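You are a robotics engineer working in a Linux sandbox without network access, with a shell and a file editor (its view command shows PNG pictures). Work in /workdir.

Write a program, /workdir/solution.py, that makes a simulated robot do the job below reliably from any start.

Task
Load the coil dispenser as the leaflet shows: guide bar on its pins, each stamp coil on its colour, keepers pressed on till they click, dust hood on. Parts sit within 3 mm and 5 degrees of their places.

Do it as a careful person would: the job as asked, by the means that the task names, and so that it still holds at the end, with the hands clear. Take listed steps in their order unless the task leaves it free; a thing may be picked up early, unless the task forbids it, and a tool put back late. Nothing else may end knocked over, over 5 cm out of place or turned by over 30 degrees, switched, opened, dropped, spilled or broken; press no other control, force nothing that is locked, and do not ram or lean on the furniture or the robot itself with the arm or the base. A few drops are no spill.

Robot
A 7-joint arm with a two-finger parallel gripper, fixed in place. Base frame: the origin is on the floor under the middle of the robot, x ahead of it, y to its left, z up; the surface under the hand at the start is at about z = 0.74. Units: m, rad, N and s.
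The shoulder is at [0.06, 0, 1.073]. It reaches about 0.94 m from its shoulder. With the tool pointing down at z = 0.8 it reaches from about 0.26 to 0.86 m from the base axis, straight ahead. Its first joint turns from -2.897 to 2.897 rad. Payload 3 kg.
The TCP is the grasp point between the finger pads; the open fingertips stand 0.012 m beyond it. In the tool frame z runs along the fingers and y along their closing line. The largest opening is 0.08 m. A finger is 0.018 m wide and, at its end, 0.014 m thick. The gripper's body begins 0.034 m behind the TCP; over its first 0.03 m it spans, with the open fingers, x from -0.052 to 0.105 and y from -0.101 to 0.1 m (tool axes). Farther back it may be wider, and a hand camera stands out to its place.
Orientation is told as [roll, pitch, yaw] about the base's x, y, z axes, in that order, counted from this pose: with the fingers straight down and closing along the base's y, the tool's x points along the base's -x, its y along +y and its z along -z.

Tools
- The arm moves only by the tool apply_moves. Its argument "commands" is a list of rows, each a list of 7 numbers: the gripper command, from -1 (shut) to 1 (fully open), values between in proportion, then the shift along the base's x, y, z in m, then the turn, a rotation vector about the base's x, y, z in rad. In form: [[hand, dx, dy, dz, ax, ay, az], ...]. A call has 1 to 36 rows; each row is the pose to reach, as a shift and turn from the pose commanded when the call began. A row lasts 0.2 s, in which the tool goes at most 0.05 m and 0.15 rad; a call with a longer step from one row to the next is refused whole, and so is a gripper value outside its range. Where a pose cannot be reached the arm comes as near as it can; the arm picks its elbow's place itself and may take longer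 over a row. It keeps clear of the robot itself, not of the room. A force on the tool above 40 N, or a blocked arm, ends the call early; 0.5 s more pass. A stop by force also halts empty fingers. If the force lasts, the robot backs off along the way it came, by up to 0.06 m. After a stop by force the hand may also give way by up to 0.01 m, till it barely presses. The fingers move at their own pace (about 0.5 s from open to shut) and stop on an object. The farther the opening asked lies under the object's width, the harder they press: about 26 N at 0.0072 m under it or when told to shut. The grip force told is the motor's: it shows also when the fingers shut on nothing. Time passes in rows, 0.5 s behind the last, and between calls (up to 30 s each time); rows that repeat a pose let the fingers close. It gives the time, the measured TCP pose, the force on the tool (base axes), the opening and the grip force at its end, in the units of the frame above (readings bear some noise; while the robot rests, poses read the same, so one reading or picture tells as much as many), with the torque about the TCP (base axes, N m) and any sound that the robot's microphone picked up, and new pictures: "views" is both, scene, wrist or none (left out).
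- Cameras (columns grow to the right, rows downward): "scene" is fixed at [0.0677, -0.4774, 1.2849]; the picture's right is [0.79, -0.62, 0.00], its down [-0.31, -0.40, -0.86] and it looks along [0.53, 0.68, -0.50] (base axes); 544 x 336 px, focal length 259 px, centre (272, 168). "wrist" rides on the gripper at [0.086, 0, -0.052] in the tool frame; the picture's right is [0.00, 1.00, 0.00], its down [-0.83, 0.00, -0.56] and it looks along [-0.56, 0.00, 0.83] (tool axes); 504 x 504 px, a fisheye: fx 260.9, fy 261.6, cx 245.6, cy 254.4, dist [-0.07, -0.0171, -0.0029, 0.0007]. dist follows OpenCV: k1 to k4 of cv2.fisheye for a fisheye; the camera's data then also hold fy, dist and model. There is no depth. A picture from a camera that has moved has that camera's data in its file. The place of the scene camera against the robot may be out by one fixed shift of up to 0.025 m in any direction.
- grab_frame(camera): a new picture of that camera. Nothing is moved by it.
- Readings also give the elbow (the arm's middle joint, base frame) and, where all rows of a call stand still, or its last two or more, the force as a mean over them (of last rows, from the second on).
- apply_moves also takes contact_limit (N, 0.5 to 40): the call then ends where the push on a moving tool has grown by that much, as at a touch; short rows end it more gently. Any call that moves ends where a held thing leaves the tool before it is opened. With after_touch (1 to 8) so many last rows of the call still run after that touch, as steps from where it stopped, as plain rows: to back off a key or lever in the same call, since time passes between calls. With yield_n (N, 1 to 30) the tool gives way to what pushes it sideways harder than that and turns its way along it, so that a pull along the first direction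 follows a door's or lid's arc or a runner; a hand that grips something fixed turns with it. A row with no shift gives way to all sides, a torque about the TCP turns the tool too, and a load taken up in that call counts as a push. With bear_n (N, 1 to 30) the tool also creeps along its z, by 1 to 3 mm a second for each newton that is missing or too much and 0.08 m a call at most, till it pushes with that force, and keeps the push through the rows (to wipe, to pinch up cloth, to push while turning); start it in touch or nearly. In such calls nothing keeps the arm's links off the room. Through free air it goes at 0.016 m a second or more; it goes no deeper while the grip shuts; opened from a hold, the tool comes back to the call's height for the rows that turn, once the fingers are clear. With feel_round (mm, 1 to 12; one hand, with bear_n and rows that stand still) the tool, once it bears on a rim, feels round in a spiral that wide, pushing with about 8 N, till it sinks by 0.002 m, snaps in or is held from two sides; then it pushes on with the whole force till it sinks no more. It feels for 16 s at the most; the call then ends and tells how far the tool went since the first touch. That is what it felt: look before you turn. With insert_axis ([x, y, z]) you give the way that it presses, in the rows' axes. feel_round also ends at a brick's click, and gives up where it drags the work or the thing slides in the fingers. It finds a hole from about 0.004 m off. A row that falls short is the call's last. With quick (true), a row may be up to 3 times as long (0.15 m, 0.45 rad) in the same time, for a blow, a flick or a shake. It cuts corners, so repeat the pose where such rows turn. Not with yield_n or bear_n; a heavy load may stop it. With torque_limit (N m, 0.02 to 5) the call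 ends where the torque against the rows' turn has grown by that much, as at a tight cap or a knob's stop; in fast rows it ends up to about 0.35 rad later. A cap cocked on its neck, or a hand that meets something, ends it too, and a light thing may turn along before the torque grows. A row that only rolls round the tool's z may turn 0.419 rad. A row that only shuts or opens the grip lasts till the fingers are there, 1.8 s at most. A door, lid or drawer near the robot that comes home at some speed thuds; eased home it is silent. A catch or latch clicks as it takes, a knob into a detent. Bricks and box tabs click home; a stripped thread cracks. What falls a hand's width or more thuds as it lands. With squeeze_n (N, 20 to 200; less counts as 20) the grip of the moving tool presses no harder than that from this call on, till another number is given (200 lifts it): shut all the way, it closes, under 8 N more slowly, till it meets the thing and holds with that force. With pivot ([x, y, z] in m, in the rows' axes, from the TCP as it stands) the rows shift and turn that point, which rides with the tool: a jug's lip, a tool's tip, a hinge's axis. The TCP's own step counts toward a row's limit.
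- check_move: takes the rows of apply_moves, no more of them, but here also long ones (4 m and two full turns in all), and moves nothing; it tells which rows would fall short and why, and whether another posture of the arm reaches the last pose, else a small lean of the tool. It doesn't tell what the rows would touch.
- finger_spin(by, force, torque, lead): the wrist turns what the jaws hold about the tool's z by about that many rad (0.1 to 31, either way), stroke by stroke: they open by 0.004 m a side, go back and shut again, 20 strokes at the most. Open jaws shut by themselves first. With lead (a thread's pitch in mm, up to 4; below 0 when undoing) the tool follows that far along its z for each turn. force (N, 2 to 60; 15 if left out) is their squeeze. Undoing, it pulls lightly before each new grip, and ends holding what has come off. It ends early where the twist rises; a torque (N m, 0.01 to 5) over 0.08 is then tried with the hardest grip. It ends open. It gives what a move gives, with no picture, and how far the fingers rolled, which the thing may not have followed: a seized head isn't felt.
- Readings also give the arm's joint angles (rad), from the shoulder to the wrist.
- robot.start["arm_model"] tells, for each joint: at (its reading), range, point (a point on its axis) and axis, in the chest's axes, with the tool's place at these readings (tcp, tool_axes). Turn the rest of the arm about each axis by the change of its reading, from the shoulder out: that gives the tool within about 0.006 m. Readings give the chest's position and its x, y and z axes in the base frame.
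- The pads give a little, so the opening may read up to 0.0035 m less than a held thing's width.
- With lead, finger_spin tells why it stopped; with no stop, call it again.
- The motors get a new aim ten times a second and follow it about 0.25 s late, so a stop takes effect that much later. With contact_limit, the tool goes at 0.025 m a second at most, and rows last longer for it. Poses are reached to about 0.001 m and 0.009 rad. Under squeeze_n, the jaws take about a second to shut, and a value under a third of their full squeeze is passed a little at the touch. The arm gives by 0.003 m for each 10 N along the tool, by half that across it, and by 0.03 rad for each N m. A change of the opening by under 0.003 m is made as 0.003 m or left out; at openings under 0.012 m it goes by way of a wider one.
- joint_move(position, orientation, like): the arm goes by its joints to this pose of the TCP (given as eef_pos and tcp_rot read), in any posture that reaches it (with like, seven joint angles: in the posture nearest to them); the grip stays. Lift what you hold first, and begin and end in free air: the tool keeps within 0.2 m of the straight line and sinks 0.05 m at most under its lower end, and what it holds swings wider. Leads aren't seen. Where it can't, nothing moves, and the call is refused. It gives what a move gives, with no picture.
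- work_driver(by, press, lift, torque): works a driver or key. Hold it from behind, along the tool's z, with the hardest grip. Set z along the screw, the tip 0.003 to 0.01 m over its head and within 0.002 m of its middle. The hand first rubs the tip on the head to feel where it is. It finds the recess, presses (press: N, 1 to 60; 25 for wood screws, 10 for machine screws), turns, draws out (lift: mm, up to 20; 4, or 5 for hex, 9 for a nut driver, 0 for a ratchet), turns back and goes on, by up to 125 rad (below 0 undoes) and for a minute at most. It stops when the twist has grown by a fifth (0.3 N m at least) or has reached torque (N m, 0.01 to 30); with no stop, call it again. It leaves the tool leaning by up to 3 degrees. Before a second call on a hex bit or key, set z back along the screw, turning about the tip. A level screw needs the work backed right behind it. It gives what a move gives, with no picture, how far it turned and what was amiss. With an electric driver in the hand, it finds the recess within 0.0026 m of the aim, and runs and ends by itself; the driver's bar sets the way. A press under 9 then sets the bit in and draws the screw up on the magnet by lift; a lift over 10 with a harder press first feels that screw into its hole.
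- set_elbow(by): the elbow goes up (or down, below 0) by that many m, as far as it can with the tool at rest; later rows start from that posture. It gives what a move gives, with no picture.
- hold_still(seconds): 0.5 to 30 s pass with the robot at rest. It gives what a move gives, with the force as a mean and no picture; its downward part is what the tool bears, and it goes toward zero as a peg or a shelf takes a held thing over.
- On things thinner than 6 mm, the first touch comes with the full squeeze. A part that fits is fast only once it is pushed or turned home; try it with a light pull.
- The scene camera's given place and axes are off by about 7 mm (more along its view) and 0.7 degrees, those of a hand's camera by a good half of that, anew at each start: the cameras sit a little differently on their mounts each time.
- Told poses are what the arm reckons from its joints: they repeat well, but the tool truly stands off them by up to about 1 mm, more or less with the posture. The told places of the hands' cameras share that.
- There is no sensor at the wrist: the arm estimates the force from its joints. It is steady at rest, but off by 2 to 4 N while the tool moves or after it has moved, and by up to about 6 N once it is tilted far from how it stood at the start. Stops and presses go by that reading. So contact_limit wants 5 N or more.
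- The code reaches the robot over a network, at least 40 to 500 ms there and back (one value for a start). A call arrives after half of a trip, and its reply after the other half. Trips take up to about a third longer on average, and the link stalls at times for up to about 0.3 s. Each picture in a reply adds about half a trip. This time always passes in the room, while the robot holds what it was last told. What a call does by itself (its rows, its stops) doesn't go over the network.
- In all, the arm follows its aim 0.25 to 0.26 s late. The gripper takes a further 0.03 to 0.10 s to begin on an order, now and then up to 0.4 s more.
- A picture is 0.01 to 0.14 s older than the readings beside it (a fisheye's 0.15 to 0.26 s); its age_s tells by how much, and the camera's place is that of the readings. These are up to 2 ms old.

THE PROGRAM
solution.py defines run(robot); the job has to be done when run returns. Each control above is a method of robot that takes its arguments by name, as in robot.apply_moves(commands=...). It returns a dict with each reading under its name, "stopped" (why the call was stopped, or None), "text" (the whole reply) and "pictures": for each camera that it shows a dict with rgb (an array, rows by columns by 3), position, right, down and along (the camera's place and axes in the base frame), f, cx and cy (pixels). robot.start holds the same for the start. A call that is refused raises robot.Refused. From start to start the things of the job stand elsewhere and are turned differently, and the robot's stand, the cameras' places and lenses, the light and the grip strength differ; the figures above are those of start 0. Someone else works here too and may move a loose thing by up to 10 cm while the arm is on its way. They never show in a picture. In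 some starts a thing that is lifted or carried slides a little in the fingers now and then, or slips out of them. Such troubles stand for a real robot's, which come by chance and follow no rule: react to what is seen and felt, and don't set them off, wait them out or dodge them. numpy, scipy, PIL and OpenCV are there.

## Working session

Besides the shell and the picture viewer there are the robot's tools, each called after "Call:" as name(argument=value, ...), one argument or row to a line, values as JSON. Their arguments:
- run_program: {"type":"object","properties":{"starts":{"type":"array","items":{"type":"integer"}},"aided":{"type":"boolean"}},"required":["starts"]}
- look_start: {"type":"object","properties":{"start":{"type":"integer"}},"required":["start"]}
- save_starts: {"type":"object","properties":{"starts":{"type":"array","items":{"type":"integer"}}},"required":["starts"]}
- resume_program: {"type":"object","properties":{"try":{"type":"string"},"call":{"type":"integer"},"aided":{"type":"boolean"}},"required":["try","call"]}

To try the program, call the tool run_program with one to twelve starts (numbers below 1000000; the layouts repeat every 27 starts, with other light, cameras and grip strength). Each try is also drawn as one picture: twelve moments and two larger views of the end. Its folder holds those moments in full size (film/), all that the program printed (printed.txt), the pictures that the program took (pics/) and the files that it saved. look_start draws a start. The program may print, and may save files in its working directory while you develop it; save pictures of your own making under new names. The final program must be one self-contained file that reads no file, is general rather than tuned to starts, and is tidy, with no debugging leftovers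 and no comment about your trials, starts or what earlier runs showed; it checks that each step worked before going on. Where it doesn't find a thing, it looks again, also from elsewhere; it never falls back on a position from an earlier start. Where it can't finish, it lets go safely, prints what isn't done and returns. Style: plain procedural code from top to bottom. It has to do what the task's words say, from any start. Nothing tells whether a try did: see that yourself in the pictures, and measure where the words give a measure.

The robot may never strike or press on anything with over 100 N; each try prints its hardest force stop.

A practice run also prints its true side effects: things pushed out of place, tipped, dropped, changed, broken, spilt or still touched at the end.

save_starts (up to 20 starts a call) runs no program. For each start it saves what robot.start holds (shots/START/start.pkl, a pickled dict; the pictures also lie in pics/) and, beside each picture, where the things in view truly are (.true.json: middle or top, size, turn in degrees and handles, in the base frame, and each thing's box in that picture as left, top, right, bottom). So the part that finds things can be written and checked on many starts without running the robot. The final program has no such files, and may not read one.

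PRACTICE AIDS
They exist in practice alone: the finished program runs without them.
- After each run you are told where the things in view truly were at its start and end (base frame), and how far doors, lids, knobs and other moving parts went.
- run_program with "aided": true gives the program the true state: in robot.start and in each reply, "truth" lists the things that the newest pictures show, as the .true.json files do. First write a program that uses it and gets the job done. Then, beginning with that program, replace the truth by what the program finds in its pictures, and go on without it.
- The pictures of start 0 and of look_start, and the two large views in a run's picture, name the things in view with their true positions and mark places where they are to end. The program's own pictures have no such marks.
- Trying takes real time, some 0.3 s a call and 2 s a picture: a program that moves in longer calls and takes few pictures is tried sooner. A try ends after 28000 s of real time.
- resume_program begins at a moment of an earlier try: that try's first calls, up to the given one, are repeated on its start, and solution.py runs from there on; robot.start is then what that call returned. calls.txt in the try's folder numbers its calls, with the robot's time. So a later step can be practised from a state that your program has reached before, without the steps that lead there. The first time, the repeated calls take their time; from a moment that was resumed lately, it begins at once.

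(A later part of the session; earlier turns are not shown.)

```bash
cd /workdir && cat src/d_plan.py
```

```text
# ---------------------------------------------------------------- planning
# A pose of the hand is [x, y, z, lean about x, lean about y, yaw].

GRIP_WIDTH = {'bar': 0.012, 'coil': 0.044, 'keeper': 0.022, 'hood': 0.0216}
GRIP_HEIGHT = {'bar': 0.0075, 'coil': 0.017, 'keeper': 0.0075, 'hood': 0.06}
SEAT_HEIGHT = {'bar': 0.018, 'coil': 0.018, 'keeper': 0.043, 'hood': 0.0103}
FIXED = ('leaflet', 'wall')
FINGER_PLAY = 0.0045
BAR_GRIP = 0.029
LIFT = 0.085
AMPLE_ROOM, LEAST_ROOM = 0.014, 0.002
WRIST_MIDDLE = np.pi / 4
UPPER_ARM, FOREARM, FOREARM_RADIUS = 0.3266, 0.3928, 0.07


def frame(pose):
    return {'p': pose[:3], 'R': turn([*pose[3:5], 0]) @ turn(pose[5] * UP) @ FINGERS_DOWN}


def pose_of(place, axes):
    """The pose of a hand with this place and these axes, its yaw counted as the wrist can turn."""
    lean = np.cross(axes[:, 2], UP)
    lean *= np.arccos(np.clip(-axes[2, 2], -1, 1)) / max(np.linalg.norm(lean), 1e-9)
    middle = heading(place - SHOULDER) + WRIST_MIDDLE
    return np.r_[place, lean[:2], middle + wrap(heading(-turn(-lean) @ axes[:, 0]) - middle)]


def pose_for(held, target):
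    """The pose that brings the held part to where the target stands."""
    axes = target['R'] @ held['R'].T
    return pose_of(target['p'] - axes @ held['p'], axes)


def raised(pose, height):
    return pose + [0, 0, height, 0, 0, 0]


def between(start, goal, step, angle):
    """Evenly spaced poses after the start, up to the goal."""
    change = goal - start
    count = int(max(np.linalg.norm(change[:3]) / step, (np.hypot(*change[3:5]) + abs(change[5])) / angle)) + 1
    return [start + change * k / count for k in range(1, count + 1)]


def reach_to_spare(pose):
    """How much farther the arm could stretch at this pose, with its elbow up; below 0 if a joint
    would leave its range."""
    azimuth = heading(pose[:3] - SHOULDER)
    out, aside, up = turn(-azimuth * UP) @ frame(pose)['R'][:, 2]
    pitch = np.arctan2(out, -up)
    wrist_out = np.hypot(*(pose[:3] - SHOULDER)[:2]) - 0.207 * out - 0.088 * np.cos(pitch)
    wrist_up = pose[2] - SHOULDER[2] - 0.207 * up - 0.088 * np.sin(pitch)
    wrist = np.array([wrist_out, 0.207 * aside, wrist_up])
    bend = np.arccos(-forearm_axis(wrist)[2]) - pitch
    swivel = np.arctan2(abs(aside), abs(np.sin(bend)) + 0.02)
    in_range = bend > -0.48 and swivel < 0.9 and abs(pose[5] - azimuth - WRIST_MIDDLE) < 2.7 - swivel
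    return UPPER_ARM + FOREARM - np.linalg.norm(wrist) if in_range else -1.0


def forearm(pose):
    """The middles of balls of FOREARM_RADIUS that hold the forearm, which bulges to the left."""
    tool = frame(pose)['R'][:, 2]
    flange = pose[:3] - 0.207 * tool - SHOULDER
    hinge = level(heading(flange) + np.pi / 2)
    for _ in range(3):
        wrist = flange - 0.088 * np.cross(tool, hinge)
        along = forearm_axis(wrist)
        across = np.cross(flange - wrist + 0.384 * along, tool)
        hinge = across / np.copysign(np.linalg.norm(across), across @ hinge)
    return SHOULDER + wrist + np.outer([0.08, 0.065, 0.055, 0.045, 0.02, 0], hinge) - np.outer(0.05 * np.arange(6), along)


def forearm_axis(wrist):
    """The forearm's direction, elbow up, for this place of the wrist counted from the shoulder."""
    span = np.linalg.norm(wrist)
    opening = np.arccos(min(1.0, (span ** 2 + FOREARM ** 2 - UPPER_ARM ** 2) / (2 * span * FOREARM)))
    slope = np.arcsin(wrist[2] / span) - opening - 0.21
    return np.cos(slope) * level(heading(wrist)) + np.sin(slope) * UP


def surface(solids, spacing):
    """Points all over the solids, sparser far from the origin."""
    points = []
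    for solid in solids:
        counts = 2 + (2 * solid['half'] / (spacing + 0.1 * abs(solid['middle'][2]))).astype(int)
        grid = np.stack(np.meshgrid(*[np.linspace(-1, 1, count) for count in counts]), -1).reshape(-1, 3)
        grid = grid[abs(grid).max(1) == 1]
        if solid['round']:
            grid[:, :2] /= np.maximum(np.hypot(grid[:, 0], grid[:, 1]), 1)[:, None]
        points.append(solid['middle'] + grid * solid['half'])
    return np.vstack(points)


def hand_points(opening, held=None):
    points = surface(hand_solids(opening), 0.005)
    return points if held is None else np.vstack([points, to_world(held, surface(held['solids'], 0.006))])


def room(pose, points, obstacles):
    """The least gap between these points of the hand and the obstacles, or less near the end of
    the arm's reach; below 0 if there is none."""
    points, gap = to_world(frame(pose), points), 2.5 * reach_to_spare(pose)
    low = points[points[:, 2] < TABLE + 0.09]
    for thing in obstacles:
        if gap > 0 and thing['kind'] in FIXED:
            gap = min(gap, distance(thing, points).min())
        elif gap > 0 and len(low) and np.linalg.norm(thing['p'] - pose[:3]) < 0.3:
            gap = min(gap, distance(thing, low).min())
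        if gap > 0 and thing['kind'] == 'wall':
            gap = min(gap, distance(thing, forearm(pose)).min() - FOREARM_RADIUS)
    return gap


def best_choice(choices, room_of):
    """Of (cost, choice) pairs the choice with the most room for its cost, and that room; None if none fits."""
    best, most = (None, 0.0), -np.inf
    for cost, choice in sorted(choices, key=lambda pair: pair[0]):
        if AMPLE_ROOM - cost <= most:
            break
        gap = min(room_of(choice), AMPLE_ROOM)
        if gap > LEAST_ROOM and gap - cost > most:
            best, most = (choice, gap), gap - cost
    return best


def opening_for(kind):
    return GRIP_WIDTH[kind] + 2 * FINGER_PLAY


def grasp_choices(part, now):
    """Ways to take the part, each with a cost. To keep off a neighbour the hand may pitch, roll,
    or stand aside with the fingers wide, which then draw the part in."""
    kind, axis, snug = part['kind'], heading(part['R'][:, 0]), opening_for(part['kind'])
    stances = [(snug, 0, 0)] + [(opening, side, 0) for opening in (0.04, 0.06, 0.08) for side in (-1, 1) if opening > snug]
    if kind == 'bar':
        stances += [(opening, side, side * 0.0065 / (opening + 0.014)) for opening in (snug, 0.04, 0.06, 0.08) for side in (-1, 1)]
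        places = [0] + [side * along for along in (BAR_GRIP, 0.014, 0.043, 0.057, 0.071) for side in (-1, 1)]
        ways = product((axis, axis + np.pi), (0, 0.12, -0.12), places, (0, 10, -10, 20, -20))
    else:
        ways = product(axis + np.radians(np.arange(0, 360, 5)), [0], [0], (0, 10, -10, 20, -20, 28, -28, 35, 40, 44, 48))
    middle = heading(part['p'] - SHOULDER) + WRIST_MIDDLE
    for (yaw, skew, along, pitch), (opening, side, roll) in product(ways, stances):
        aside = side * (opening - snug) / 2
        cost = 0.007 * (not will_mount(kind, along, pitch, roll)) + 0.0001 * abs(pitch) + 0.02 * abs(roll) + 0.01 * abs(skew)
        cost += 0.02 * abs(along - BAR_GRIP) if kind == 'bar' else 0.003 * abs(np.sin(yaw - axis)) * (kind == 'hood')
        cost += 0.15 * abs(aside) + 0.0005 * abs(middle + wrap(yaw - middle) - now[5])
        yield cost, (opening, aside, along, yaw, skew, pitch, roll)


def will_mount(kind, along, pitch, roll):
    """Whether a grasp will do for mounting; after any other the part is set down in the open
    and taken anew."""
    return roll == pitch == 0 and (kind != 'bar' or abs(along) == BAR_GRIP)


def grasp_at(part, opening, aside, along, yaw, skew, pitch, roll):
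    """The hand's pose for one way of taking the part, and how the part will lie in it."""
    kind, floor = part['kind'], part['p'][2]
    pitched = turn([0, np.radians(pitch), 0]) @ FINGERS_DOWN
    axes = turn((yaw + skew) * UP) @ turn([roll, 0, 0]) @ pitched
    contact = part['p'] + along * level(yaw) + GRIP_HEIGHT[kind] * UP
    place = contact - 0.007 * axes[:, 2] - aside * level(yaw + skew + np.pi / 2)
    tips = abs(axes[2]) @ [0.009, opening / 2 + 0.014, 0.012]
    place[2] = max(place[2], floor + tips + (0.0005 if roll else 0.0025))
    foot = [-along, 0, floor - place[2]] + 0.007 * pitched[:, 2] * [1, 0, 0]
    held = dict(part, p=foot @ pitched, R=pitched.T @ turn((heading(part['R'][:, 0]) - yaw) * UP * (kind == 'hood')))
    return {'pose': pose_of(place, axes), 'opening': opening, 'held': held, 'final': will_mount(kind, along, pitch, roll)}


def plan_grasp(part, obstacles, now):
    hands = {opening: hand_points(opening) for opening in (opening_for(part['kind']), 0.04, 0.06, 0.08)}
    skin, beneath = surface(part['solids'], 0.01), [part, new_thing('table', part['p'])]

    def room_of(way):
        grasp = grasp_at(part, *way)
        pose, points = grasp['pose'], hands[grasp['opening']]
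        gap = room(pose, points, obstacles)
        if gap > LEAST_ROOM:
            gap = min(gap, room(pose, points[points[:, 2] < -0.03], beneath), room(raised(pose, LIFT), points, obstacles),
                      room(pose, to_world(grasp['held'], skin), obstacles) + 0.008)
        return gap

    way, gap = best_choice(grasp_choices(part, now), room_of)
    return way and dict(grasp_at(part, *way), gap=gap)


def plan_shove(bar, obstacles, now):
    """A pose from which the shut fingers push a wedged bar along its length to where it can be taken."""
    points, skin, shoves = hand_points(0), surface(bar['solids'], 0.01), []
    for way, length in product(heading(bar['R'][:, 0]) + np.array([0, np.pi]), (0.05, 0.1, 0.15)):
        lane = np.vstack([to_world(bar, skin) + step * level(way) for step in np.linspace(0.01, length, 5)])
        free = min(distance(thing, lane).min() for thing in obstacles) > 0.005
        grasp = free and plan_grasp(dict(bar, p=bar['p'] + length * level(way)), obstacles, now)
        for side, pitch in product((-1, 1), (0, 0.15, -0.15, 0.3, -0.3)) if grasp else ():
            axes = turn((way + side * np.pi / 2) * UP) @ turn([0, pitch, 0]) @ FINGERS_DOWN
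            pose = pose_of(bar['p'] - 0.104 * level(way) + 0.008 * UP - 0.007 * axes[:, 2], axes)
            end = pose + np.r_[(length + 0.008) * level(way), 0, 0, 0]
            shove = {'pose': pose, 'end': end, 'opening': 0.0, 'left at': bar['p'] + length * level(way)}
            shoves.append((0.03 * length + 0.005 * abs(pitch) + 0.5 * (AMPLE_ROOM - grasp['gap']), shove))

    def room_of(shove):
        poses = [raised(shove['pose'], LIFT), shove['pose'], *between(shove['pose'], shove['end'], 0.01, 1), raised(shove['end'], LIFT)]
        return min(room(pose, points, obstacles) for pose in poses)

    return best_choice(shoves, room_of)[0]


def seat_of(name):
    """The place of the named part in the base's frame."""
    kind = kind_of(name)
    x, y = {'bar': (0, -24), 'hood': (0, 0)}.get(kind) or (SPINDLE_X[name.split()[0]], 8)
    return {'kind': kind, 'solids': SHAPES[kind], 'p': np.array([x / 1000, y / 1000, SEAT_HEIGHT[kind]]), 'R': np.eye(3)}


def plan_seat(name, held, base, obstacles, now):
    """The pose that seats the held part; the fingers close across the base, one way or the other."""
    seat = attached(base, seat_of(name))
    poses = [pose_for(held, dict(seat, R=seat['R'] @ turn(yaw * UP))) for yaw in (0, np.pi)]
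    points = hand_points(opening_for(held['kind']))
    return best_choice([(0.001 * abs(pose[5] - now[5]), pose) for pose in poses],
                       lambda pose: min(room(pose, points, obstacles), room(raised(pose, 0.06), points, obstacles)))[0]


def plan_set_down(held, obstacles, clutter, now):
    """A pose that stands the held part on bare table, well away from everything else."""
    part = attached(frame(now), held)
    azimuth, axis = heading(part['p'] - SHOULDER), heading(part['R'][:, 0])
    points, skin = hand_points(opening_for(held['kind'])), surface(held['solids'], 0.01)
    spots = []
    for reach, aside, yaw in product(np.arange(0.38, 0.76, 0.03), np.arange(-0.7, 0.71, 0.05), (0, 0.6, -0.6, 1.5, -1.5)):
        spot = new_thing(held['kind'], SHOULDER + reach * level(azimuth + aside), axis + aside + yaw)
        spots.append((0.02 * np.linalg.norm(spot['p'] - part['p']) + 0.002 * abs(yaw), spot))

    def room_of(spot):
        pose = pose_for(held, spot)
        if reach_to_spare(pose) < 0.02 or distance(spot, clutter).min(initial=1.0) < 0.02:
            return -1.0
        gap = min(distance(thing, to_world(spot, skin)).min() - (0.08 if thing['kind'] in FIXED else 0.025) for thing in obstacles)
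        return gap if gap < LEAST_ROOM else min(gap, room(pose, points, obstacles), room(raised(pose, LIFT), points, obstacles))

    spot = best_choice(spots, room_of)[0]
    return None if spot is None else pose_for(held, spot)


def plan_path(start, goal, points, obstacles, azimuth):
    """Poses to pass on the way to the goal: straight there, or drawn back and up for the turn."""
    def drawn_back(pose, share):
        hub = np.r_[0.52 * level(azimuth)[:2], max(pose[2], 0.9), 0, 0, pose[5]]
        return pose + share * (hub - pose)

    def room_of(path):
        poses = [pose for a, b in zip([start] + path, path) for pose in between(a, b, 0.02, 0.15)]
        return min([room(pose, points, obstacles) for pose in poses if np.linalg.norm(pose - start) > 0.01], default=1.0)

    paths = [(0.0, [goal])]
    for first, last in product((0, 0.25, 0.5, 1), repeat=2):
        paths.append((0.001 + 0.002 * (first + last), [drawn_back(start, first), drawn_back(goal, last), goal]))
    return best_choice(paths, room_of)[0]


def lookout(azimuth, reach, height, yaw, pitch=-0.2):
    """A pose to look at the table from."""
    axes = turn((azimuth + yaw) * UP) @ turn([0, pitch, 0]) @ FINGERS_DOWN
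    return pose_of(reach * level(azimuth) + height * UP, axes)
```

```bash
cd /workdir && cat src/e_move.py src/f_job.py
```

```text
# ---------------------------------------------------------------- moving
# job holds what is known: the last reading and pose, the things by name, the part in the hand.
# A step that goes wrong raises RuntimeError.

def note(job, reading):
    axes = Rotation.from_euler('xyz', reading['tcp_rot']).as_matrix() @ FINGERS_DOWN
    job.update(reading=reading, pose=pose_of(np.array(reading['eef_pos']), axes))
    job['clicked'] = job['clicked'] or 'snap' in str(reading.get('heard'))


def send(job, poses, **options):
    """Run the poses as one call. Gives whether it ran to its end. Rows count from the pose last
    aimed at, which is taken from the readings anew when a call ends somewhere else."""
    aim = frame(job['aim'])
    rows = [[job['opening'] / 0.04 - 1, *(pose[:3] - aim['p']), *Rotation.from_matrix(frame(pose)['R'] @ aim['R'].T).as_rotvec()]
            for pose in poses]
    note(job, job['robot'].apply_moves(commands=np.array(rows).tolist(), **options))
    arrived = not job['reading']['stopped'] and misfit(job['pose'], poses[-1]) < 0.002
    job['aim'] = poses[-1] + 0.2 * (job['pose'] - poses[-1]) if arrived else job['pose']
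    if job['held'] and job['reading']['width'] < GRIP_WIDTH[job['held']['kind']] / 2:
        job['held'] = None
        raise RuntimeError('it slipped out of the fingers')
    return not job['reading']['stopped']


def go(job, goal, step=0.04, **options):
    """Move straight to the goal. Gives whether nothing stopped the hand."""
    poses = between(job['aim'], goal, step, 0.13)
    for _ in range(len(poses) // 20 + 1):
        if not send(job, poses[:20], **options):
            return False
        if len(poses) <= 20:
            break
        poses = between(job['aim'], goal, step, 0.13)
    return True


def misfit(pose, other):
    """How far two poses are apart, with a turn counted at the ends of the parts."""
    return np.linalg.norm((pose - other) * [1, 1, 1, 0.06, 0.06, 0.06])


def travel(job, goal):
    points = hand_points(max(job['opening'], job['reading']['width']), job['held'])
    path = plan_path(job['pose'], goal, points, things_but(job), job['azimuth'])
    if path is None:
        raise RuntimeError('there is no free way for the hand')
    for pose in path:
        if misfit(job['aim'], pose) > 0.0003 and not go(job, pose):
            raise RuntimeError('the hand was stopped on its way')


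def untwist_arm(job):
    """Bring the elbow back over the arm if it has wandered, a little to the side away from the wall."""
    if abs(job['reading']['joint angles'][2] - 0.2) > 0.35:
        travel(job, lookout(job['azimuth'], 0.52, 0.97, 0, 0))
        job['aim'] = job['pose']
        note(job, job['robot'].joint_move(position=job['reading']['eef_pos'], orientation=job['reading']['tcp_rot'],
                                          like=[job['azimuth'] - 0.2, 0, 0.2, 2.35, 0, 0.8, 0]))


def rise(job):
    """Go straight up till the hand and its load are above all the parts."""
    lowest = to_world(frame(job['pose']), hand_points(job['reading']['width'], job['held']))[:, 2].min()
    if lowest < TABLE + LIFT - 0.005 and not go(job, raised(job['aim'], TABLE + LIFT - lowest), step=0.025):
        raise RuntimeError('the hand was stopped on its way up')


def lower(job, goal, force=8):
    """Go down gently, a little past the goal unless something is touched first. Gives how far
    above the goal the hand is then."""
    go(job, raised(goal, -0.0015), step=0.005, contact_limit=force)
    return job['pose'][2] - goal[2]


def bear_down(job, force, **options):
    """Push down with this force, then ease off."""
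    send(job, [job['aim']] * 8, bear_n=force, **options)
    job['aim'] = raised(job['pose'], -0.0003 * abs(job['reading']['contact_force'][2]))
    go(job, job['pose'])


def set_fingers(job, opening):
    job['opening'] = opening
    send(job, [job['aim']])


def let_go(job):
    """Open just enough and lift the hand away. Gives the part as it was left."""
    part, job['held'] = in_hand(job)[0], None
    set_fingers(job, opening_for(part['kind']))
    rise(job)
    return part


def look(job):
    send(job, [job['aim']], views='wrist')
    return make_view(job['reading'], job['mount'])


def things_but(job, name=None):
    return [thing for other, thing in job['things'].items() if other != name]


def in_hand(job):
    return [attached(frame(job['pose']), job['held'])] if job['held'] else []


# ---------------------------------------------------------------- getting to know the table

PARTS = ['bar', 'red coil', 'blue coil', 'green coil', 'red keeper', 'blue keeper', 'green keeper', 'hood']
SURVEY = [(0, 0.6, 0.96, -0.9, -0.15), (0, 0.6, 0.96, 0, -0.15), (0, 0.6, 0.96, 0.9, -0.15),
          (0, 0.48, 1.0, 0.7, -0.3), (0, 0.48, 1.0, -0.7, -0.3)]


def find_base(job):
    """Find the base in the first pictures, or else by turning the hand where it stands."""
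    start = job['pose']
    views = [make_view(job['reading'], job['mount'], name) for name in ('wrist', 'scene')]
    for yaw in (0, 0.7, 1.4, -0.7, -1.4, None):
        for view in views:
            base = find('base', [view], [], (0.45, 0), 0.7)
            if base and base['match'] > 0.68:
                job['things']['base'], job['azimuth'] = base, heading(base['p'])
                return
        if yaw is None:
            raise RuntimeError('the base is not to be seen')
        go(job, np.r_[lookout(heading(start), 0.36, start[2], 0)[:3], job['pose'][3:]])
        go(job, lookout(heading(start), 0.36, start[2], yaw, -0.3))
        views = [look(job)]


def calibrate(job):
    """Look at the base from several sides to learn how the camera sits on the hand."""
    go(job, np.r_[lookout(job['azimuth'], 0.42, job['pose'][2], 0)[:3], job['pose'][3:]])
    go(job, lookout(job['azimuth'], 0.48, 1.0, 0))
    untwist_arm(job)
    base, views = job['things']['base'], []
    for back, height, yaw in 4 * [(0.08, 0.9, 0), (0, 0.88, -1.3), (0.05, 0.85, -1.3), (0, 0.85, 0), (0, 0.85, 1.3), (0.07, 0.88, 1.3)]:
        if not go(job, lookout(heading(base['p']), min(np.hypot(*base['p'][:2]), 0.76) - back, height, yaw, 0)):
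            raise RuntimeError('the hand was stopped on its way')
        views = views[-5:] + [look(job)]
        before, base = base, max(guess_base(views[-1], base['p'], 0.2), key=lambda guess: guess['score'], default=base)
        if np.linalg.norm(base['p'] - before['p']) > 0.025:
            views = views[-1:]
        if len(views) == 6:
            for _ in range(2):
                base = fit(base, views, mount=job['mount'])
            if base['match'] > 0.68:
                job['things']['base'], job['azimuth'] = base, heading(base['p'])
                return views
    raise RuntimeError('the base does not look as the leaflet shows it')


def look_from(job, stands):
    """Views from those of the stands that the hand can get to."""
    views = []
    for aside, *stand in stands:
        pose = lookout(job['azimuth'] + aside, *stand)
        if room(pose, hand_points(0.08, job['held']), things_but(job)) > AMPLE_ROOM:
            travel(job, pose)
            views.append(look(job))
    return views


def search(job, name, views, middle, half):
    """Note the named thing's place if the views show it. Gives whether they do."""
    found = find(name, views, things_but(job, name) + in_hand(job), middle, half, job['mounted'])
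    if found:
        job['things'][name] = standing(found)
    return bool(found)


def survey(job):
    """Find the leaflet, the wall, the parts and the bare table."""
    above = calibrate(job)
    views, things, middle = look_from(job, SURVEY), job['things'], 0.62 * level(job['azimuth'])
    leaflet = find_leaflet(views, job['azimuth'])
    if leaflet is None:
        views += look_from(job, [(0, 0.55, 1.05, yaw, -0.4) for yaw in (-0.5, 0, 0.5)])
        leaflet = find_leaflet(views[-3:], job['azimuth'])
    if leaflet is None:
        raise RuntimeError('the leaflet is not to be seen')
    things['leaflet'] = leaflet
    wall = find_wall(views, heading(leaflet['R'][:, 0]))
    if wall:
        things['wall'] = wall
    for name in sorted(PARTS, key=lambda name: ['coil', 'hood', 'keeper', 'bar'].index(kind_of(name))):
        if not search(job, name, views, middle, 0.5):
            search(job, name, above, things['base']['p'], 0.3)
    job['clutter'] = find_clutter(views, middle)
    for name in PARTS:
        if name not in things:
            locate(job, name)


def locate(job, name):
    """Look for a thing from one place after another, beginning where the hand is."""
    aside, reach = heading(job['pose']) - job['azimuth'], np.clip(np.hypot(*job['pose'][:2]) - 0.05, 0.42, 0.7)
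    for aside, reach in [(aside, reach), (0.3, 0.68), (0, 0.7), (-0.3, 0.68), (0, 0.55), (0.45, 0.5), (-0.45, 0.5), (0, 0.4)]:
        views = look_from(job, [(aside, reach, 0.94, yaw) for yaw in (0.8, 0, -0.8)])
        if views and search(job, name, views, (reach + 0.05) * level(job['azimuth'] + aside), 0.35):
            return
    raise RuntimeError(f'the {name} is not to be seen')


def track(job, name, view):
    """Bring a thing's place up to date. Gives whether the view shows it."""
    thing = job['things'][name]
    seen = fit(thing, [view], things_but(job, name) + in_hand(job))
    if is_sound(seen):
        job['things'][name] = standing(seen)
    return is_sound(seen) or search(job, name, [view], thing['p'], 0.18)


# ---------------------------------------------------------------- handling the parts

# How far a part may have slid in the fingers, along and about its own axes.
IN_HAND = {'bar': np.array([0.003, 0.0004, 0.002, 0.02, 0.03, 0.008]),
           'coil': np.array([0.002, 0.0004, 0.002, 0.005, 0.04, 0.001]),
           'keeper': np.array([0.002, 0.0004, 0.001, 0.005, 0.03, 0.001]),
           'hood': np.array([0.002, 0.002, 0.002, 0.03, 0.03, 0.03])}
ON_SEAT = np.array([0.002, 0.002, 0.001, 0.005, 0.005, 0.02])
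ENTRY_HEIGHT = {'bar': 0.038, 'coil': 0.058, 'keeper': 0.058, 'hood': 0.062}


def hover(job, name):
    """Bring the open hand over the part, and see that it and its neighbours still lie as thought.
    Gives the grasp."""
    things, steady = job['things'], False
    for _ in range(6):
        if name not in things:
            locate(job, name)
        grasp = plan_grasp(things[name], things_but(job, name), job['pose'])
        if name == 'bar' and (grasp is None or grasp['gap'] < 0.0035):
            grasp = plan_shove(things[name], things_but(job, name), job['pose']) or grasp
        if grasp is None:
            raise RuntimeError('the hand has no room to take it')
        job['opening'] = grasp['opening']
        travel(job, raised(grasp['pose'], LIFT))
        if steady:
            return grasp
        view, before = look(job), dict(things)
        if not track(job, name, view):
            del things[name]
            continue
        for other, thing in before.items():
            near = distance(thing, grasp['pose'][:3])[0] < 0.16 and in_sight(view, thing['p'][None])[0]
            if near and other != name and thing['kind'] not in FIXED:
                track(job, other, view)
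        steady = all(np.linalg.norm(things[other]['p'] - thing['p']) < 0.008 for other, thing in before.items())
    raise RuntimeError('it is not where it seemed to be')


def pick_up(job, name):
    """Take the part and lift it. Gives whether the grasp will do for mounting it."""
    grasp = hover(job, name)
    go(job, grasp['pose'], step=0.005, contact_limit=9)
    if job['pose'][2] - grasp['pose'][2] > 0.003:
        raise RuntimeError('the hand met something on its way down')
    if 'end' in grasp:
        go(job, grasp['end'], step=0.005, contact_limit=10)
        job['things'][name]['p'] = grasp['left at']
        go(job, job['aim'] + 0.03 * (grasp['pose'] - grasp['end']))
        return False
    set_fingers(job, 0)
    if abs(job['reading']['width'] + 0.001 - GRIP_WIDTH[kind_of(name)]) > 0.003:
        set_fingers(job, grasp['opening'])
        raise RuntimeError('the fingers did not close on it properly')
    job['held'] = grasp['held']
    del job['things'][name]
    rise(job)
    return grasp['final']


def track_held(job, view):
    """Bring the held part's place in the hand up to date."""
    seen = fit(in_hand(job)[0], [view], spread=IN_HAND[job['held']['kind']])
    if seen['match'] < 0.4:
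        raise RuntimeError('it has shifted in the fingers')
    job['held'] = relative(frame(job['pose']), seen)


def set_down(job, name):
    """Stand the held part on a free spot of the table."""
    pose = plan_set_down(job['held'], things_but(job), job['clutter'], job['pose'])
    if pose is None:
        raise RuntimeError('there is no free spot to set it down')
    travel(job, raised(pose, LIFT))
    lower(job, pose)
    job['things'][name] = standing(let_go(job))


def line_up(job, name):
    """Bring the held part just over its seat, by eye. Gives the pose that seats it."""
    kind, seat = kind_of(name), None
    high = height = LIFT - SEAT_HEIGHT[kind]
    low = ENTRY_HEIGHT[kind] - SEAT_HEIGHT[kind]
    for _ in range(7):
        before, seat = seat, plan_seat(name, job['held'], job['things']['base'], things_but(job, 'base'), job['pose'])
        if seat is None:
            raise RuntimeError('the hand has no room at the base')
        change = np.inf if before is None else misfit(seat, before)
        if height == low and change < 0.002:
            go(job, raised(seat, low))
            return seat
        height = low if change < 0.008 else high
        if height == high:
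            rise(job)
        travel(job, raised(seat, height))
        view = look(job)
        track_held(job, view)
        if not track(job, 'base', view):
            rise(job)
            locate(job, 'base')
    raise RuntimeError('it could not be lined up with its seat')


def press_home(job):
    """Press the held keeper on, harder by steps, till it clicks."""
    for force in (16, 23, 30):
        if not job['clicked']:
            bear_down(job, force)
    if not job['clicked']:
        raise RuntimeError('it did not click')


def mount(job, name):
    """Put the held part on its seat, let go and see that it sits there."""
    for _ in range(3):
        seat = line_up(job, name)
        job['clicked'] = False
        if lower(job, seat) > 0.004:
            bear_down(job, 10, feel_round=4)
        if job['pose'][2] - seat[2] < 0.004:
            break
        rise(job)
    else:
        raise RuntimeError('it does not go down onto its seat')
    if kind_of(name) == 'keeper':
        press_home(job)
    let_go(job)
    if not is_seated(job, name):
        raise RuntimeError('it does not sit in its place')
    place = seat_of(name)
    job['mounted'].append(dict(place['solids'][0], middle=place['solids'][0]['middle'] + place['p'], edges='t'))
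    job['things']['base']['solids'] = SHAPES['base'] + job['mounted']


def is_seated(job, name):
    """Look whether the part sits in its place: from where the hand is, and if need be from elsewhere."""
    for yaw in (None, 0.8, -0.8):
        base = job['things']['base']
        views = [look(job)] if yaw is None else look_from(job, [(heading(base['p']) - job['azimuth'], np.hypot(*base['p'][:2]) - 0.03, 0.89, yaw, 0)])
        if views and track(job, 'base', views[0]):
            place = attached(job['things']['base'], seat_of(name))
            seen = fit(place, views, [job['things']['base']], ON_SEAT)
            if seen['match'] > 0.4 and np.linalg.norm(seen['p'] - place['p']) < 0.003:
                return True
    return False


def load(job, name):
    """Fetch the part and mount it, beginning anew after a setback."""
    for _ in range(8):
        try:
            rise(job)
            if job['held']:
                set_down(job, name)
            untwist_arm(job)
            if pick_up(job, name):
                mount(job, name)
                return
        except RuntimeError as setback:
            print(f'{name}: {setback}')
    raise RuntimeError(f'the {name} could not be mounted')


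def run(robot):
    job = {'robot': robot, 'opening': 0.08, 'held': None, 'clicked': False,
           'mount': np.zeros(6), 'things': {}, 'mounted': []}
    note(job, robot.start)
    job['aim'] = job['pose']
    undone = list(PARTS)
    try:
        find_base(job)
        survey(job)
        while undone:
            load(job, undone[0])
            undone.pop(0)
        travel(job, lookout(job['azimuth'], 0.5, 1.0, 0))
    except (RuntimeError, robot.Refused) as trouble:
        print(f'Stopped: {trouble}.')
    print('Not mounted: ' + ', '.join(undone) if undone else 'The dispenser is loaded.')
```

```bash
cd /workdir; cat dbg.py; cat ed.py lg.sh rl.py devdraw.py; cat t_col.py; cat t_grasp.py; cat fk.py; ls; ls runs
```

```text
# ================================================================ development logging
import pickle as _pickle, time as _time, traceback as _tb
_L = {'f': None, 'depth': 0, 'pics': [], 'n': 0, 'job': None, 'fits': []}
np.set_printoptions(precision=1, suppress=True, linewidth=200)
def _log(text):
    if _L['f'] is None: _L['f'] = open('log.txt', 'w')
    _L['f'].write('  ' * _L['depth'] + text + '\n'); _L['f'].flush()
def _ps(p): return '[%.1f %.1f %.1f | %.1f %.1f %.1f]' % (*(1000 * p[:3]), *np.degrees(p[3:]))
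def _ts(t): return '%s (%.1f %.1f %.1f) yaw %.1f m%.2f n%d s%.2f' % (t['kind'], *(1000 * t['p']), np.degrees(heading(t['R'][:, 0])), t.get('match', 0), t.get('points', 0), t.get('score', 0))
_note = note
def note(job, reading):
    _note(job, reading); _L['job'] = job
    if reading.get('pictures'):
        _L['pics'].append({**{k: v for k, v in reading.items() if k != 'pictures'}, 'call': _L['n'], 'mount': job['mount'].copy(), 'held': job['held'],
                           'things': {k: dict(v) for k, v in job['things'].items()},
                           'pictures': {k: {a: b for a, b in v.items() if a != 'rgb'} for k, v in reading['pictures'].items()}})
def _arm(job):
    AM = _L['am']; q = job['reading']['joint angles']
    P = np.array(AM['point']); A = np.array(AM['axis'])
    for j in range(7):
        R = turn(A[j] * (q[j] - AM['at'][j])); P[j+1:] = (P[j+1:] - P[j]) @ R.T + P[j]; A[j+1:] = A[j+1:] @ R.T
    o = ' q3 %.2f q5 %.2f' % (q[2], q[4])
    if 'wall' in job['things']:
        C = P[5] + [0, 0, 1.0728] + np.outer([0.08, 0.065, 0.055, 0.045, 0.02, 0], A[5]) - np.outer(0.05 * np.arange(6), A[4])
        g = distance(job['things']['wall'], C).min() - 0.055
        if g < 0.06: o += ' SILL %.0f (model %.0f)' % (1000 * g, 1000 * (distance(job['things']['wall'], forearm(job['pose'])).min() - 0.055))
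    return o
_send = send
def send(job, poses, **options):
    _L['n'] += 1
    try: return _send(job, poses, **options)
    finally:
        r = job['reading']
        _log('#%d t%.0f %d rows %s -> %s err %.1f F%s w%.1f %s %s %s%s' % (_L['n'], r.get('clock', 0), len(poses), options or '', _ps(job['pose']), 1000 * misfit(job['pose'], poses[-1]),
             np.array(r['contact_force']), 1000 * r['width'], (r['stopped'] or '')[:70], r.get('heard') or '', 'SHORT ' * ('out of reach' in r['text']), (' pic%d' % (len(_L['pics']) - 1) if 'views' in options else '') + _arm(job) + (' ' + r['text'][-200:].replace('\n', ' ') if 'feel_round' in options else '')))
_fit = fit
def fit(thing, views, others=(), spread=ON_TABLE, mount=None):
    out = _fit(thing, views, others, spread, mount)
    if not _L.get('quiet'):
        d = relative(thing, out)
        _log('fit %s d%s r%s %s' % (_ts(out), 1000 * d['p'], np.degrees(Rotation.from_matrix(d['R']).as_rotvec()), '' if mount is None else 1000 * mount))
    return out
def _wrap(name, quiet=False, show=None):
    inner = globals()[name]
    def outer(*a, **k):
        t0 = _time.process_time(); label = name + ' ' + ' '.join(x for x in a if isinstance(x, str))
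        if not quiet: _log(label)
        was = _L.get('quiet'); _L['quiet'] = was or quiet; _L['depth'] += 1
        try: out = inner(*a, **k)
        except Exception as e:
            _log('!! %r' % e); raise
        finally: _L['depth'] -= 1; _L['quiet'] = was
        if show: _log('%s: %s (%.1fs)' % (label, 'None' if out is None else show(out, *a), _time.process_time() - t0))
        return out
    globals()[name] = outer
for _n in ('find_base', 'calibrate', 'survey', 'locate', 'pick_up', 'set_down', 'line_up', 'press_home', 'mount', 'is_seated', 'load', 'track_held', 'untwist_arm'):
    if _n in globals(): _wrap(_n)
_wrap('find', True, lambda o, *a: _ts(o))
_wrap('find_leaflet', True, lambda o, *a: _ts(o)); _wrap('find_wall', True, lambda o, *a: _ts(o))
_wrap('plan_grasp', True, lambda g, part, obs, *a: '%s w%.0f final %s gap %.1f' % (_ps(g['pose']), 1000 * g['opening'], g['final'], 1000 * room(g['pose'], hand_points(g['opening']), obs)))
_wrap('plan_shove', True, lambda o, *a: _ps(o['pose']) + _ps(o['end'])); _wrap('plan_set_down', True, lambda o, *a: _ps(o)); _wrap('plan_seat', True, lambda o, *a: _ps(o))
_run = run
def run(robot):
    t0 = _time.time(); _L['am'] = robot.start['arm_model']
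    try: _run(robot)
    except Exception: print(_tb.format_exc()[-900:])
    _pickle.dump({'pics': _L['pics'], 'clutter': _L['job'].get('clutter')}, open('log.pkl', 'wb'))
    print('calls %d pics %d real %.0fs cpu %.0fs' % (_L['n'], len(_L['pics']), _time.time() - t0, _time.process_time()))
def sub(path, old, new, count=1):
    path='src/'+path if '/' not in path else path
    s=open(path).read(); assert s.count(old)>=1,(path,old); open(path,'w').write(s.replace(old,new,count))
def fn(path, name, new):
    """replace a whole top-level function"""
    import re
    path='src/'+path if '/' not in path else path
    s=open(path).read(); m=re.search(r'^def %s\(.*?(?=^\S|\Z)'%name,s[0:],re.S|re.M)
    i=s.index('def %s('%name) if s.startswith('def %s('%name) else s.index('\ndef %s('%name)+1
    m=re.search(r'\n\n\n(?=\S)|\n*\Z',s[i:]); j=i+m.start()
    open(path,'w').write(s[:i]+new.strip('\n')+s[j:] if new else s[:i]+s[j:].lstrip('\n'))
#!/bin/bash
# lg.sh run pattern before after
grep -n -m${5:-1} -B${3:-6} -A${4:-6} -- "$2" runs/$1/log.txt | sed 's/stopped in row [0-9]*: //; s/the force on the tool changed by as much as was a.\{0,4\}/TOUCH/; s/  */ /g; s/{.contact_limit.: /c/; s/{.views.: .wrist.}//' | cut -c1-${W:-190}
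from sol import *
from devdraw import *
import pickle,glob
def runlog(run):
    d=glob.glob(f'runs/{run}')[0]; L=pickle.load(open(d+'/log.pkl','rb'))['pics']; F=sorted(glob.glob(d+'/pics/*_wrist.png'))
    assert len(F)==len(L),(len(F),len(L))
    for r,f in zip(L,F): r['file']=f
    return L
def view_of(r,mount=None):
    r['pictures']['wrist']['rgb']=cv2.imread(r['file'])[...,::-1].copy()
    return make_view(r,r['mount'] if mount is None else mount)
def held_of(r):
    return attached({'p':np.array(r['eef_pos']),'R':Rotation.from_euler('xyz',r['tcp_rot']).as_matrix()@FINGERS_DOWN},r['held'])
from sol import *
import lib_dev
def overlay(view,things,k=3,size=(750,500),gain=1.0,centre=None,others=(),dots=True):
    im=np.clip(cv2.resize(view['image'],None,fx=k,fy=k,interpolation=cv2.INTER_CUBIC)*gain,0,255).astype(np.uint8); U=[]
    for th in things:
        eye=to_local(th,view['camera']['p'])
        P=to_world(th,np.vstack([outline(s,eye)[0] for s in th['solids'] if s['edges']])); P=P[in_sight(view,P,[th,*others])]
        uv=project(view,P); U.append(uv)
        if dots:
            for u in uv: cv2.circle(im,tuple(np.round(((u+.5)*k-.5)*16).astype(int)),16,(255,255,0),-1,cv2.LINE_AA,4)
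    U=np.vstack(U)
    if size is None: return im
    c=(U.min(0)+U.max(0))/2 if centre is None else np.array(centre)
    return cv2.getRectSubPix(im,size,tuple(np.round(c*k).astype(float)))
def show(ims,n,name='v/a.png'): lib_dev.save(name,lib_dev.grid(ims,n))
def scatter(x,y,c=None,size=(420,320),label=''):
    im=np.full((size[1],size[0],3),255,np.uint8); x=np.array(x,float); y=np.array(y,float)
    c=np.zeros(len(x)) if c is None else np.array(c,float); col=cv2.applyColorMap(np.uint8(255*(c-c.min())/(np.ptp(c)+1e-9)),cv2.COLORMAP_JET).reshape(-1,3)[:,::-1]
    fx=lambda v:int(30+(v-x.min())/np.ptp(x)*(size[0]-40)); fy=lambda v:int(size[1]-20-(v-y.min())/np.ptp(y)*(size[1]-40))
    cv2.line(im,(0,fy(0)),(size[0],fy(0)),(200,200,200)); cv2.line(im,(fx(0),0),(fx(0),size[1]),(200,200,200))
    for a,b,k in zip(x,y,col): cv2.circle(im,(fx(a),fy(b)),2,k.tolist(),-1)
    cv2.putText(im,'%s x %.3g..%.3g y %.3g..%.3g'%(label,x.min(),x.max(),y.min(),y.max()),(5,12),0,.42,(0,0,0))
    return im
from rl import *
def chroma(image):
    logs=np.log(np.maximum(image,0)+8); return logs-logs.mean(-1,keepdims=True)
def colour_of(thing,view):
    s=thing['solids'][0]; pts=np.array([0.7*s['half'][0]*level(a) for a in np.arange(0,6.2,0.2)])+2*s['middle']
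    return np.median(chroma(sample(view['image'],project(view,to_world(thing,pts))[None]))[0],axis=0)
def likeness(view,ref,neutral):
    c=chroma(cv2.GaussianBlur(view['image'],(0,0),0.8))-neutral; d=ref-neutral; t=c@d/(d@d); off=np.linalg.norm(c-t[...,None]*d,axis=2)/np.linalg.norm(d)
    return np.clip(np.minimum(np.minimum(4*(t-0.45),2*(2.4-t)),3*(0.35+0.3*t-off)),-1,1)
if __name__=='__main__':
  ims=[]
  for run in ('014_start0','015_start29','015_start30','015_start32','017_start55','017_start61'):
    L=runlog(run); o=run
    def hov(name):
        c=[r for r in L if name in r['things'] and r['held'] is None and np.linalg.norm(np.array(r['eef_pos'])-r['things'][name]['p']-[0,0,.1])<.04][0]
        v=view_of(c); return colour_of(fit(c['things'][name],[v]),v),np.median(chroma(v['image'][100:-100,100:-100]),axis=(0,1))
    R={n:hov(n) for n in ('red keeper','red coil','blue coil','green coil')}
    print(run,*[np.round(a-b,2) for a,b in R.values()],np.round(R['red keeper'][1],2))
    r=[r for r in L if r['held'] and r['held']['kind']=='keeper'][2 if run!='017_start61' else -3]; v=view_of(r if run!='017_start61' else L[47])
    im=np.clip(v['image'],0,255).astype(np.uint8); cut=lambda a:cv2.resize(a[40:440,52:452],(260,260),interpolation=cv2.INTER_AREA)
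    ims.append([cut(im)]+[cut(np.dstack([np.uint8(127+127*likeness(v,*R[n]))]*3)) for n in ('red keeper',('red coil','blue coil','green coil')[len(ims)%3])])
  show([i[k] for k in range(3) for i in ims],6)
from sol import *
from data import *
import time,sys
W={**pickle.load(open('fixed0.pkl','rb')),**pickle.load(open('fixed1.pkl','rb'))}
def world(s):
    T={}; ks=['red keeper','blue keeper','green keeper']
    for t in layout(s):
        n={'coil dispenser base':'base','guide bar':'bar','dust hood':'hood','red stamp coil':'red coil','blue stamp coil':'blue coil','green stamp coil':'green coil'}.get(t['name'])
        if t['name']=='coil keeper' and ks: n=ks.pop(0)
        if n: T[n]=new_thing(kind_of(n),t['centre'],np.radians(t['yaw']))
    T={'base':T.pop('base'),**T}
    for w in W[s]: T[w['kind']]=dict(w,solids=SHAPES[w['kind']])
    return T
ORDER=['bar','red coil','blue coil','green coil','red keeper','blue keeper','green keeper','hood']
if __name__=='__main__':
  for s in map(int,sys.argv[1:]) if sys.argv[1:] else range(27):
    T=world(s); now=np.array([.5,0,.9,0,0,heading(T['base']['p'])]); o='%2d'%s; t0=time.time()
    for n in ORDER:
        if n not in T: o+=' |%s ?'%n[-4:]; continue
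        part=T.pop(n); g=plan_grasp(part,list(T.values()),now)
        if g is None or (n=='bar' and g['gap']<.0045):
            sh=plan_shove(part,list(T.values()),now) if n=='bar' else None
            o+=' |SHOVE'+('%.0f,%.0f'%(1000*np.linalg.norm(sh['end']-sh['pose']),1000*room(sh['pose'],hand_points(0),list(T.values()))) if sh else '-none')
        if g is None: o+=' |NONE'; continue
        P=hand_points(g['opening']); H=frame(g['pose']); 
        roll=np.degrees(np.arcsin(H['R'][2,1])); pitch=np.degrees(np.arcsin(H['R'][2,0]))
        o+=' |%.0f'%min(99,1000*room(g['pose'],P,list(T.values())))
        if not g['final']: o+=' r%.0f p%.0f'%(roll,pitch)
        if g['opening']>opening_for(part['kind']): o+=' w%.0f'%(1000*g['opening'])
        if n=='bar': o+=' s%.0f'%(1000*to_local(H,part['p'])[0])
        assert np.linalg.norm(attached(H,g['held'])['p']-part['p'])<(0.001 if g['opening']==opening_for(part['kind']) and n!='bar' else 0.05)
        if g['final']:
            p=plan_seat(n,g['held'],T['base'],[v for k,v in T.items() if k!='base'],g['pose'])
            if p is None: o+=' NOSEAT'
            else: now=p
    print(o,'%.1fs'%(time.time()-t0))
from sol import *
import pickle,glob
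AM=pickle.load(open('shots/0/start.pkl','rb'))['arm_model']
def fk(q):
    P=np.array(AM['point']); A=np.array(AM['axis']); A/=np.linalg.norm(A,axis=1,keepdims=True); tcp=np.array(AM['tcp']); T=np.array(AM['tool_axes'])
    for j in range(7):
        R=turn(A[j]*(q[j]-AM['at'][j])); P[j+1:]=(P[j+1:]-P[j])@R.T+P[j]; A[j+1:]=A[j+1:]@R.T; tcp=R@(tcp-P[j])+P[j]; T=R@T
    return P+[0,0,1.0728],A,tcp+[0,0,1.0728]
build.sh
data.py
dbg.py
devdraw.py
ed.py
exp_aided1.py
exp_survey.py
fitdev.py
fixed0.pkl
fixed1.pkl
fk.py
layouts.pkl
lg.sh
lib_dev.py
mounts.pkl
mounts2.pkl
o0.txt
o1.txt
pics
rl.py
runs
shots
sol.py
solution.py
src
start0
t1.py
t2.py
t3.py
t4.py
t5.py
t6.py
t7.py
t8.py
t9.py
t_bar.py
t_base.py
t_bench.py
t_bench2.py
t_cal.py
t_cal2.py
t_chk.py
t_col.py
t_dims.py
t_dims2.py
t_drop.py
t_fore.py
t_fore2.py
t_grasp.py
t_hard.py
t_hard2.py
t_hood.py
t_k7.py
t_leaf.py
t_parts.py
t_plan_view.py
t_prof.py
t_top.py
v
003_start1
004_start0
005_start17
005_start25
006_start12
007_start9
008_start0
009_start0
009_start1
009_start2
009_start3
009_start4
009_start5
009_start6
009_start7
009_start8
010_start10
010_start11
010_start12
010_start13
010_start14
010_start15
010_start16
010_start17
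010_start9
011_start18
011_start19
011_start20
011_start21
011_start22
011_start23
011_start24
011_start25
011_start26
012_start11
013_start11
014_start0
015_start28
015_start29
015_start30
015_start31
015_start32
015_start33
016_start0
017_start55
017_start58
017_start60
017_start61
017_start70
017_start73
018_start0
```

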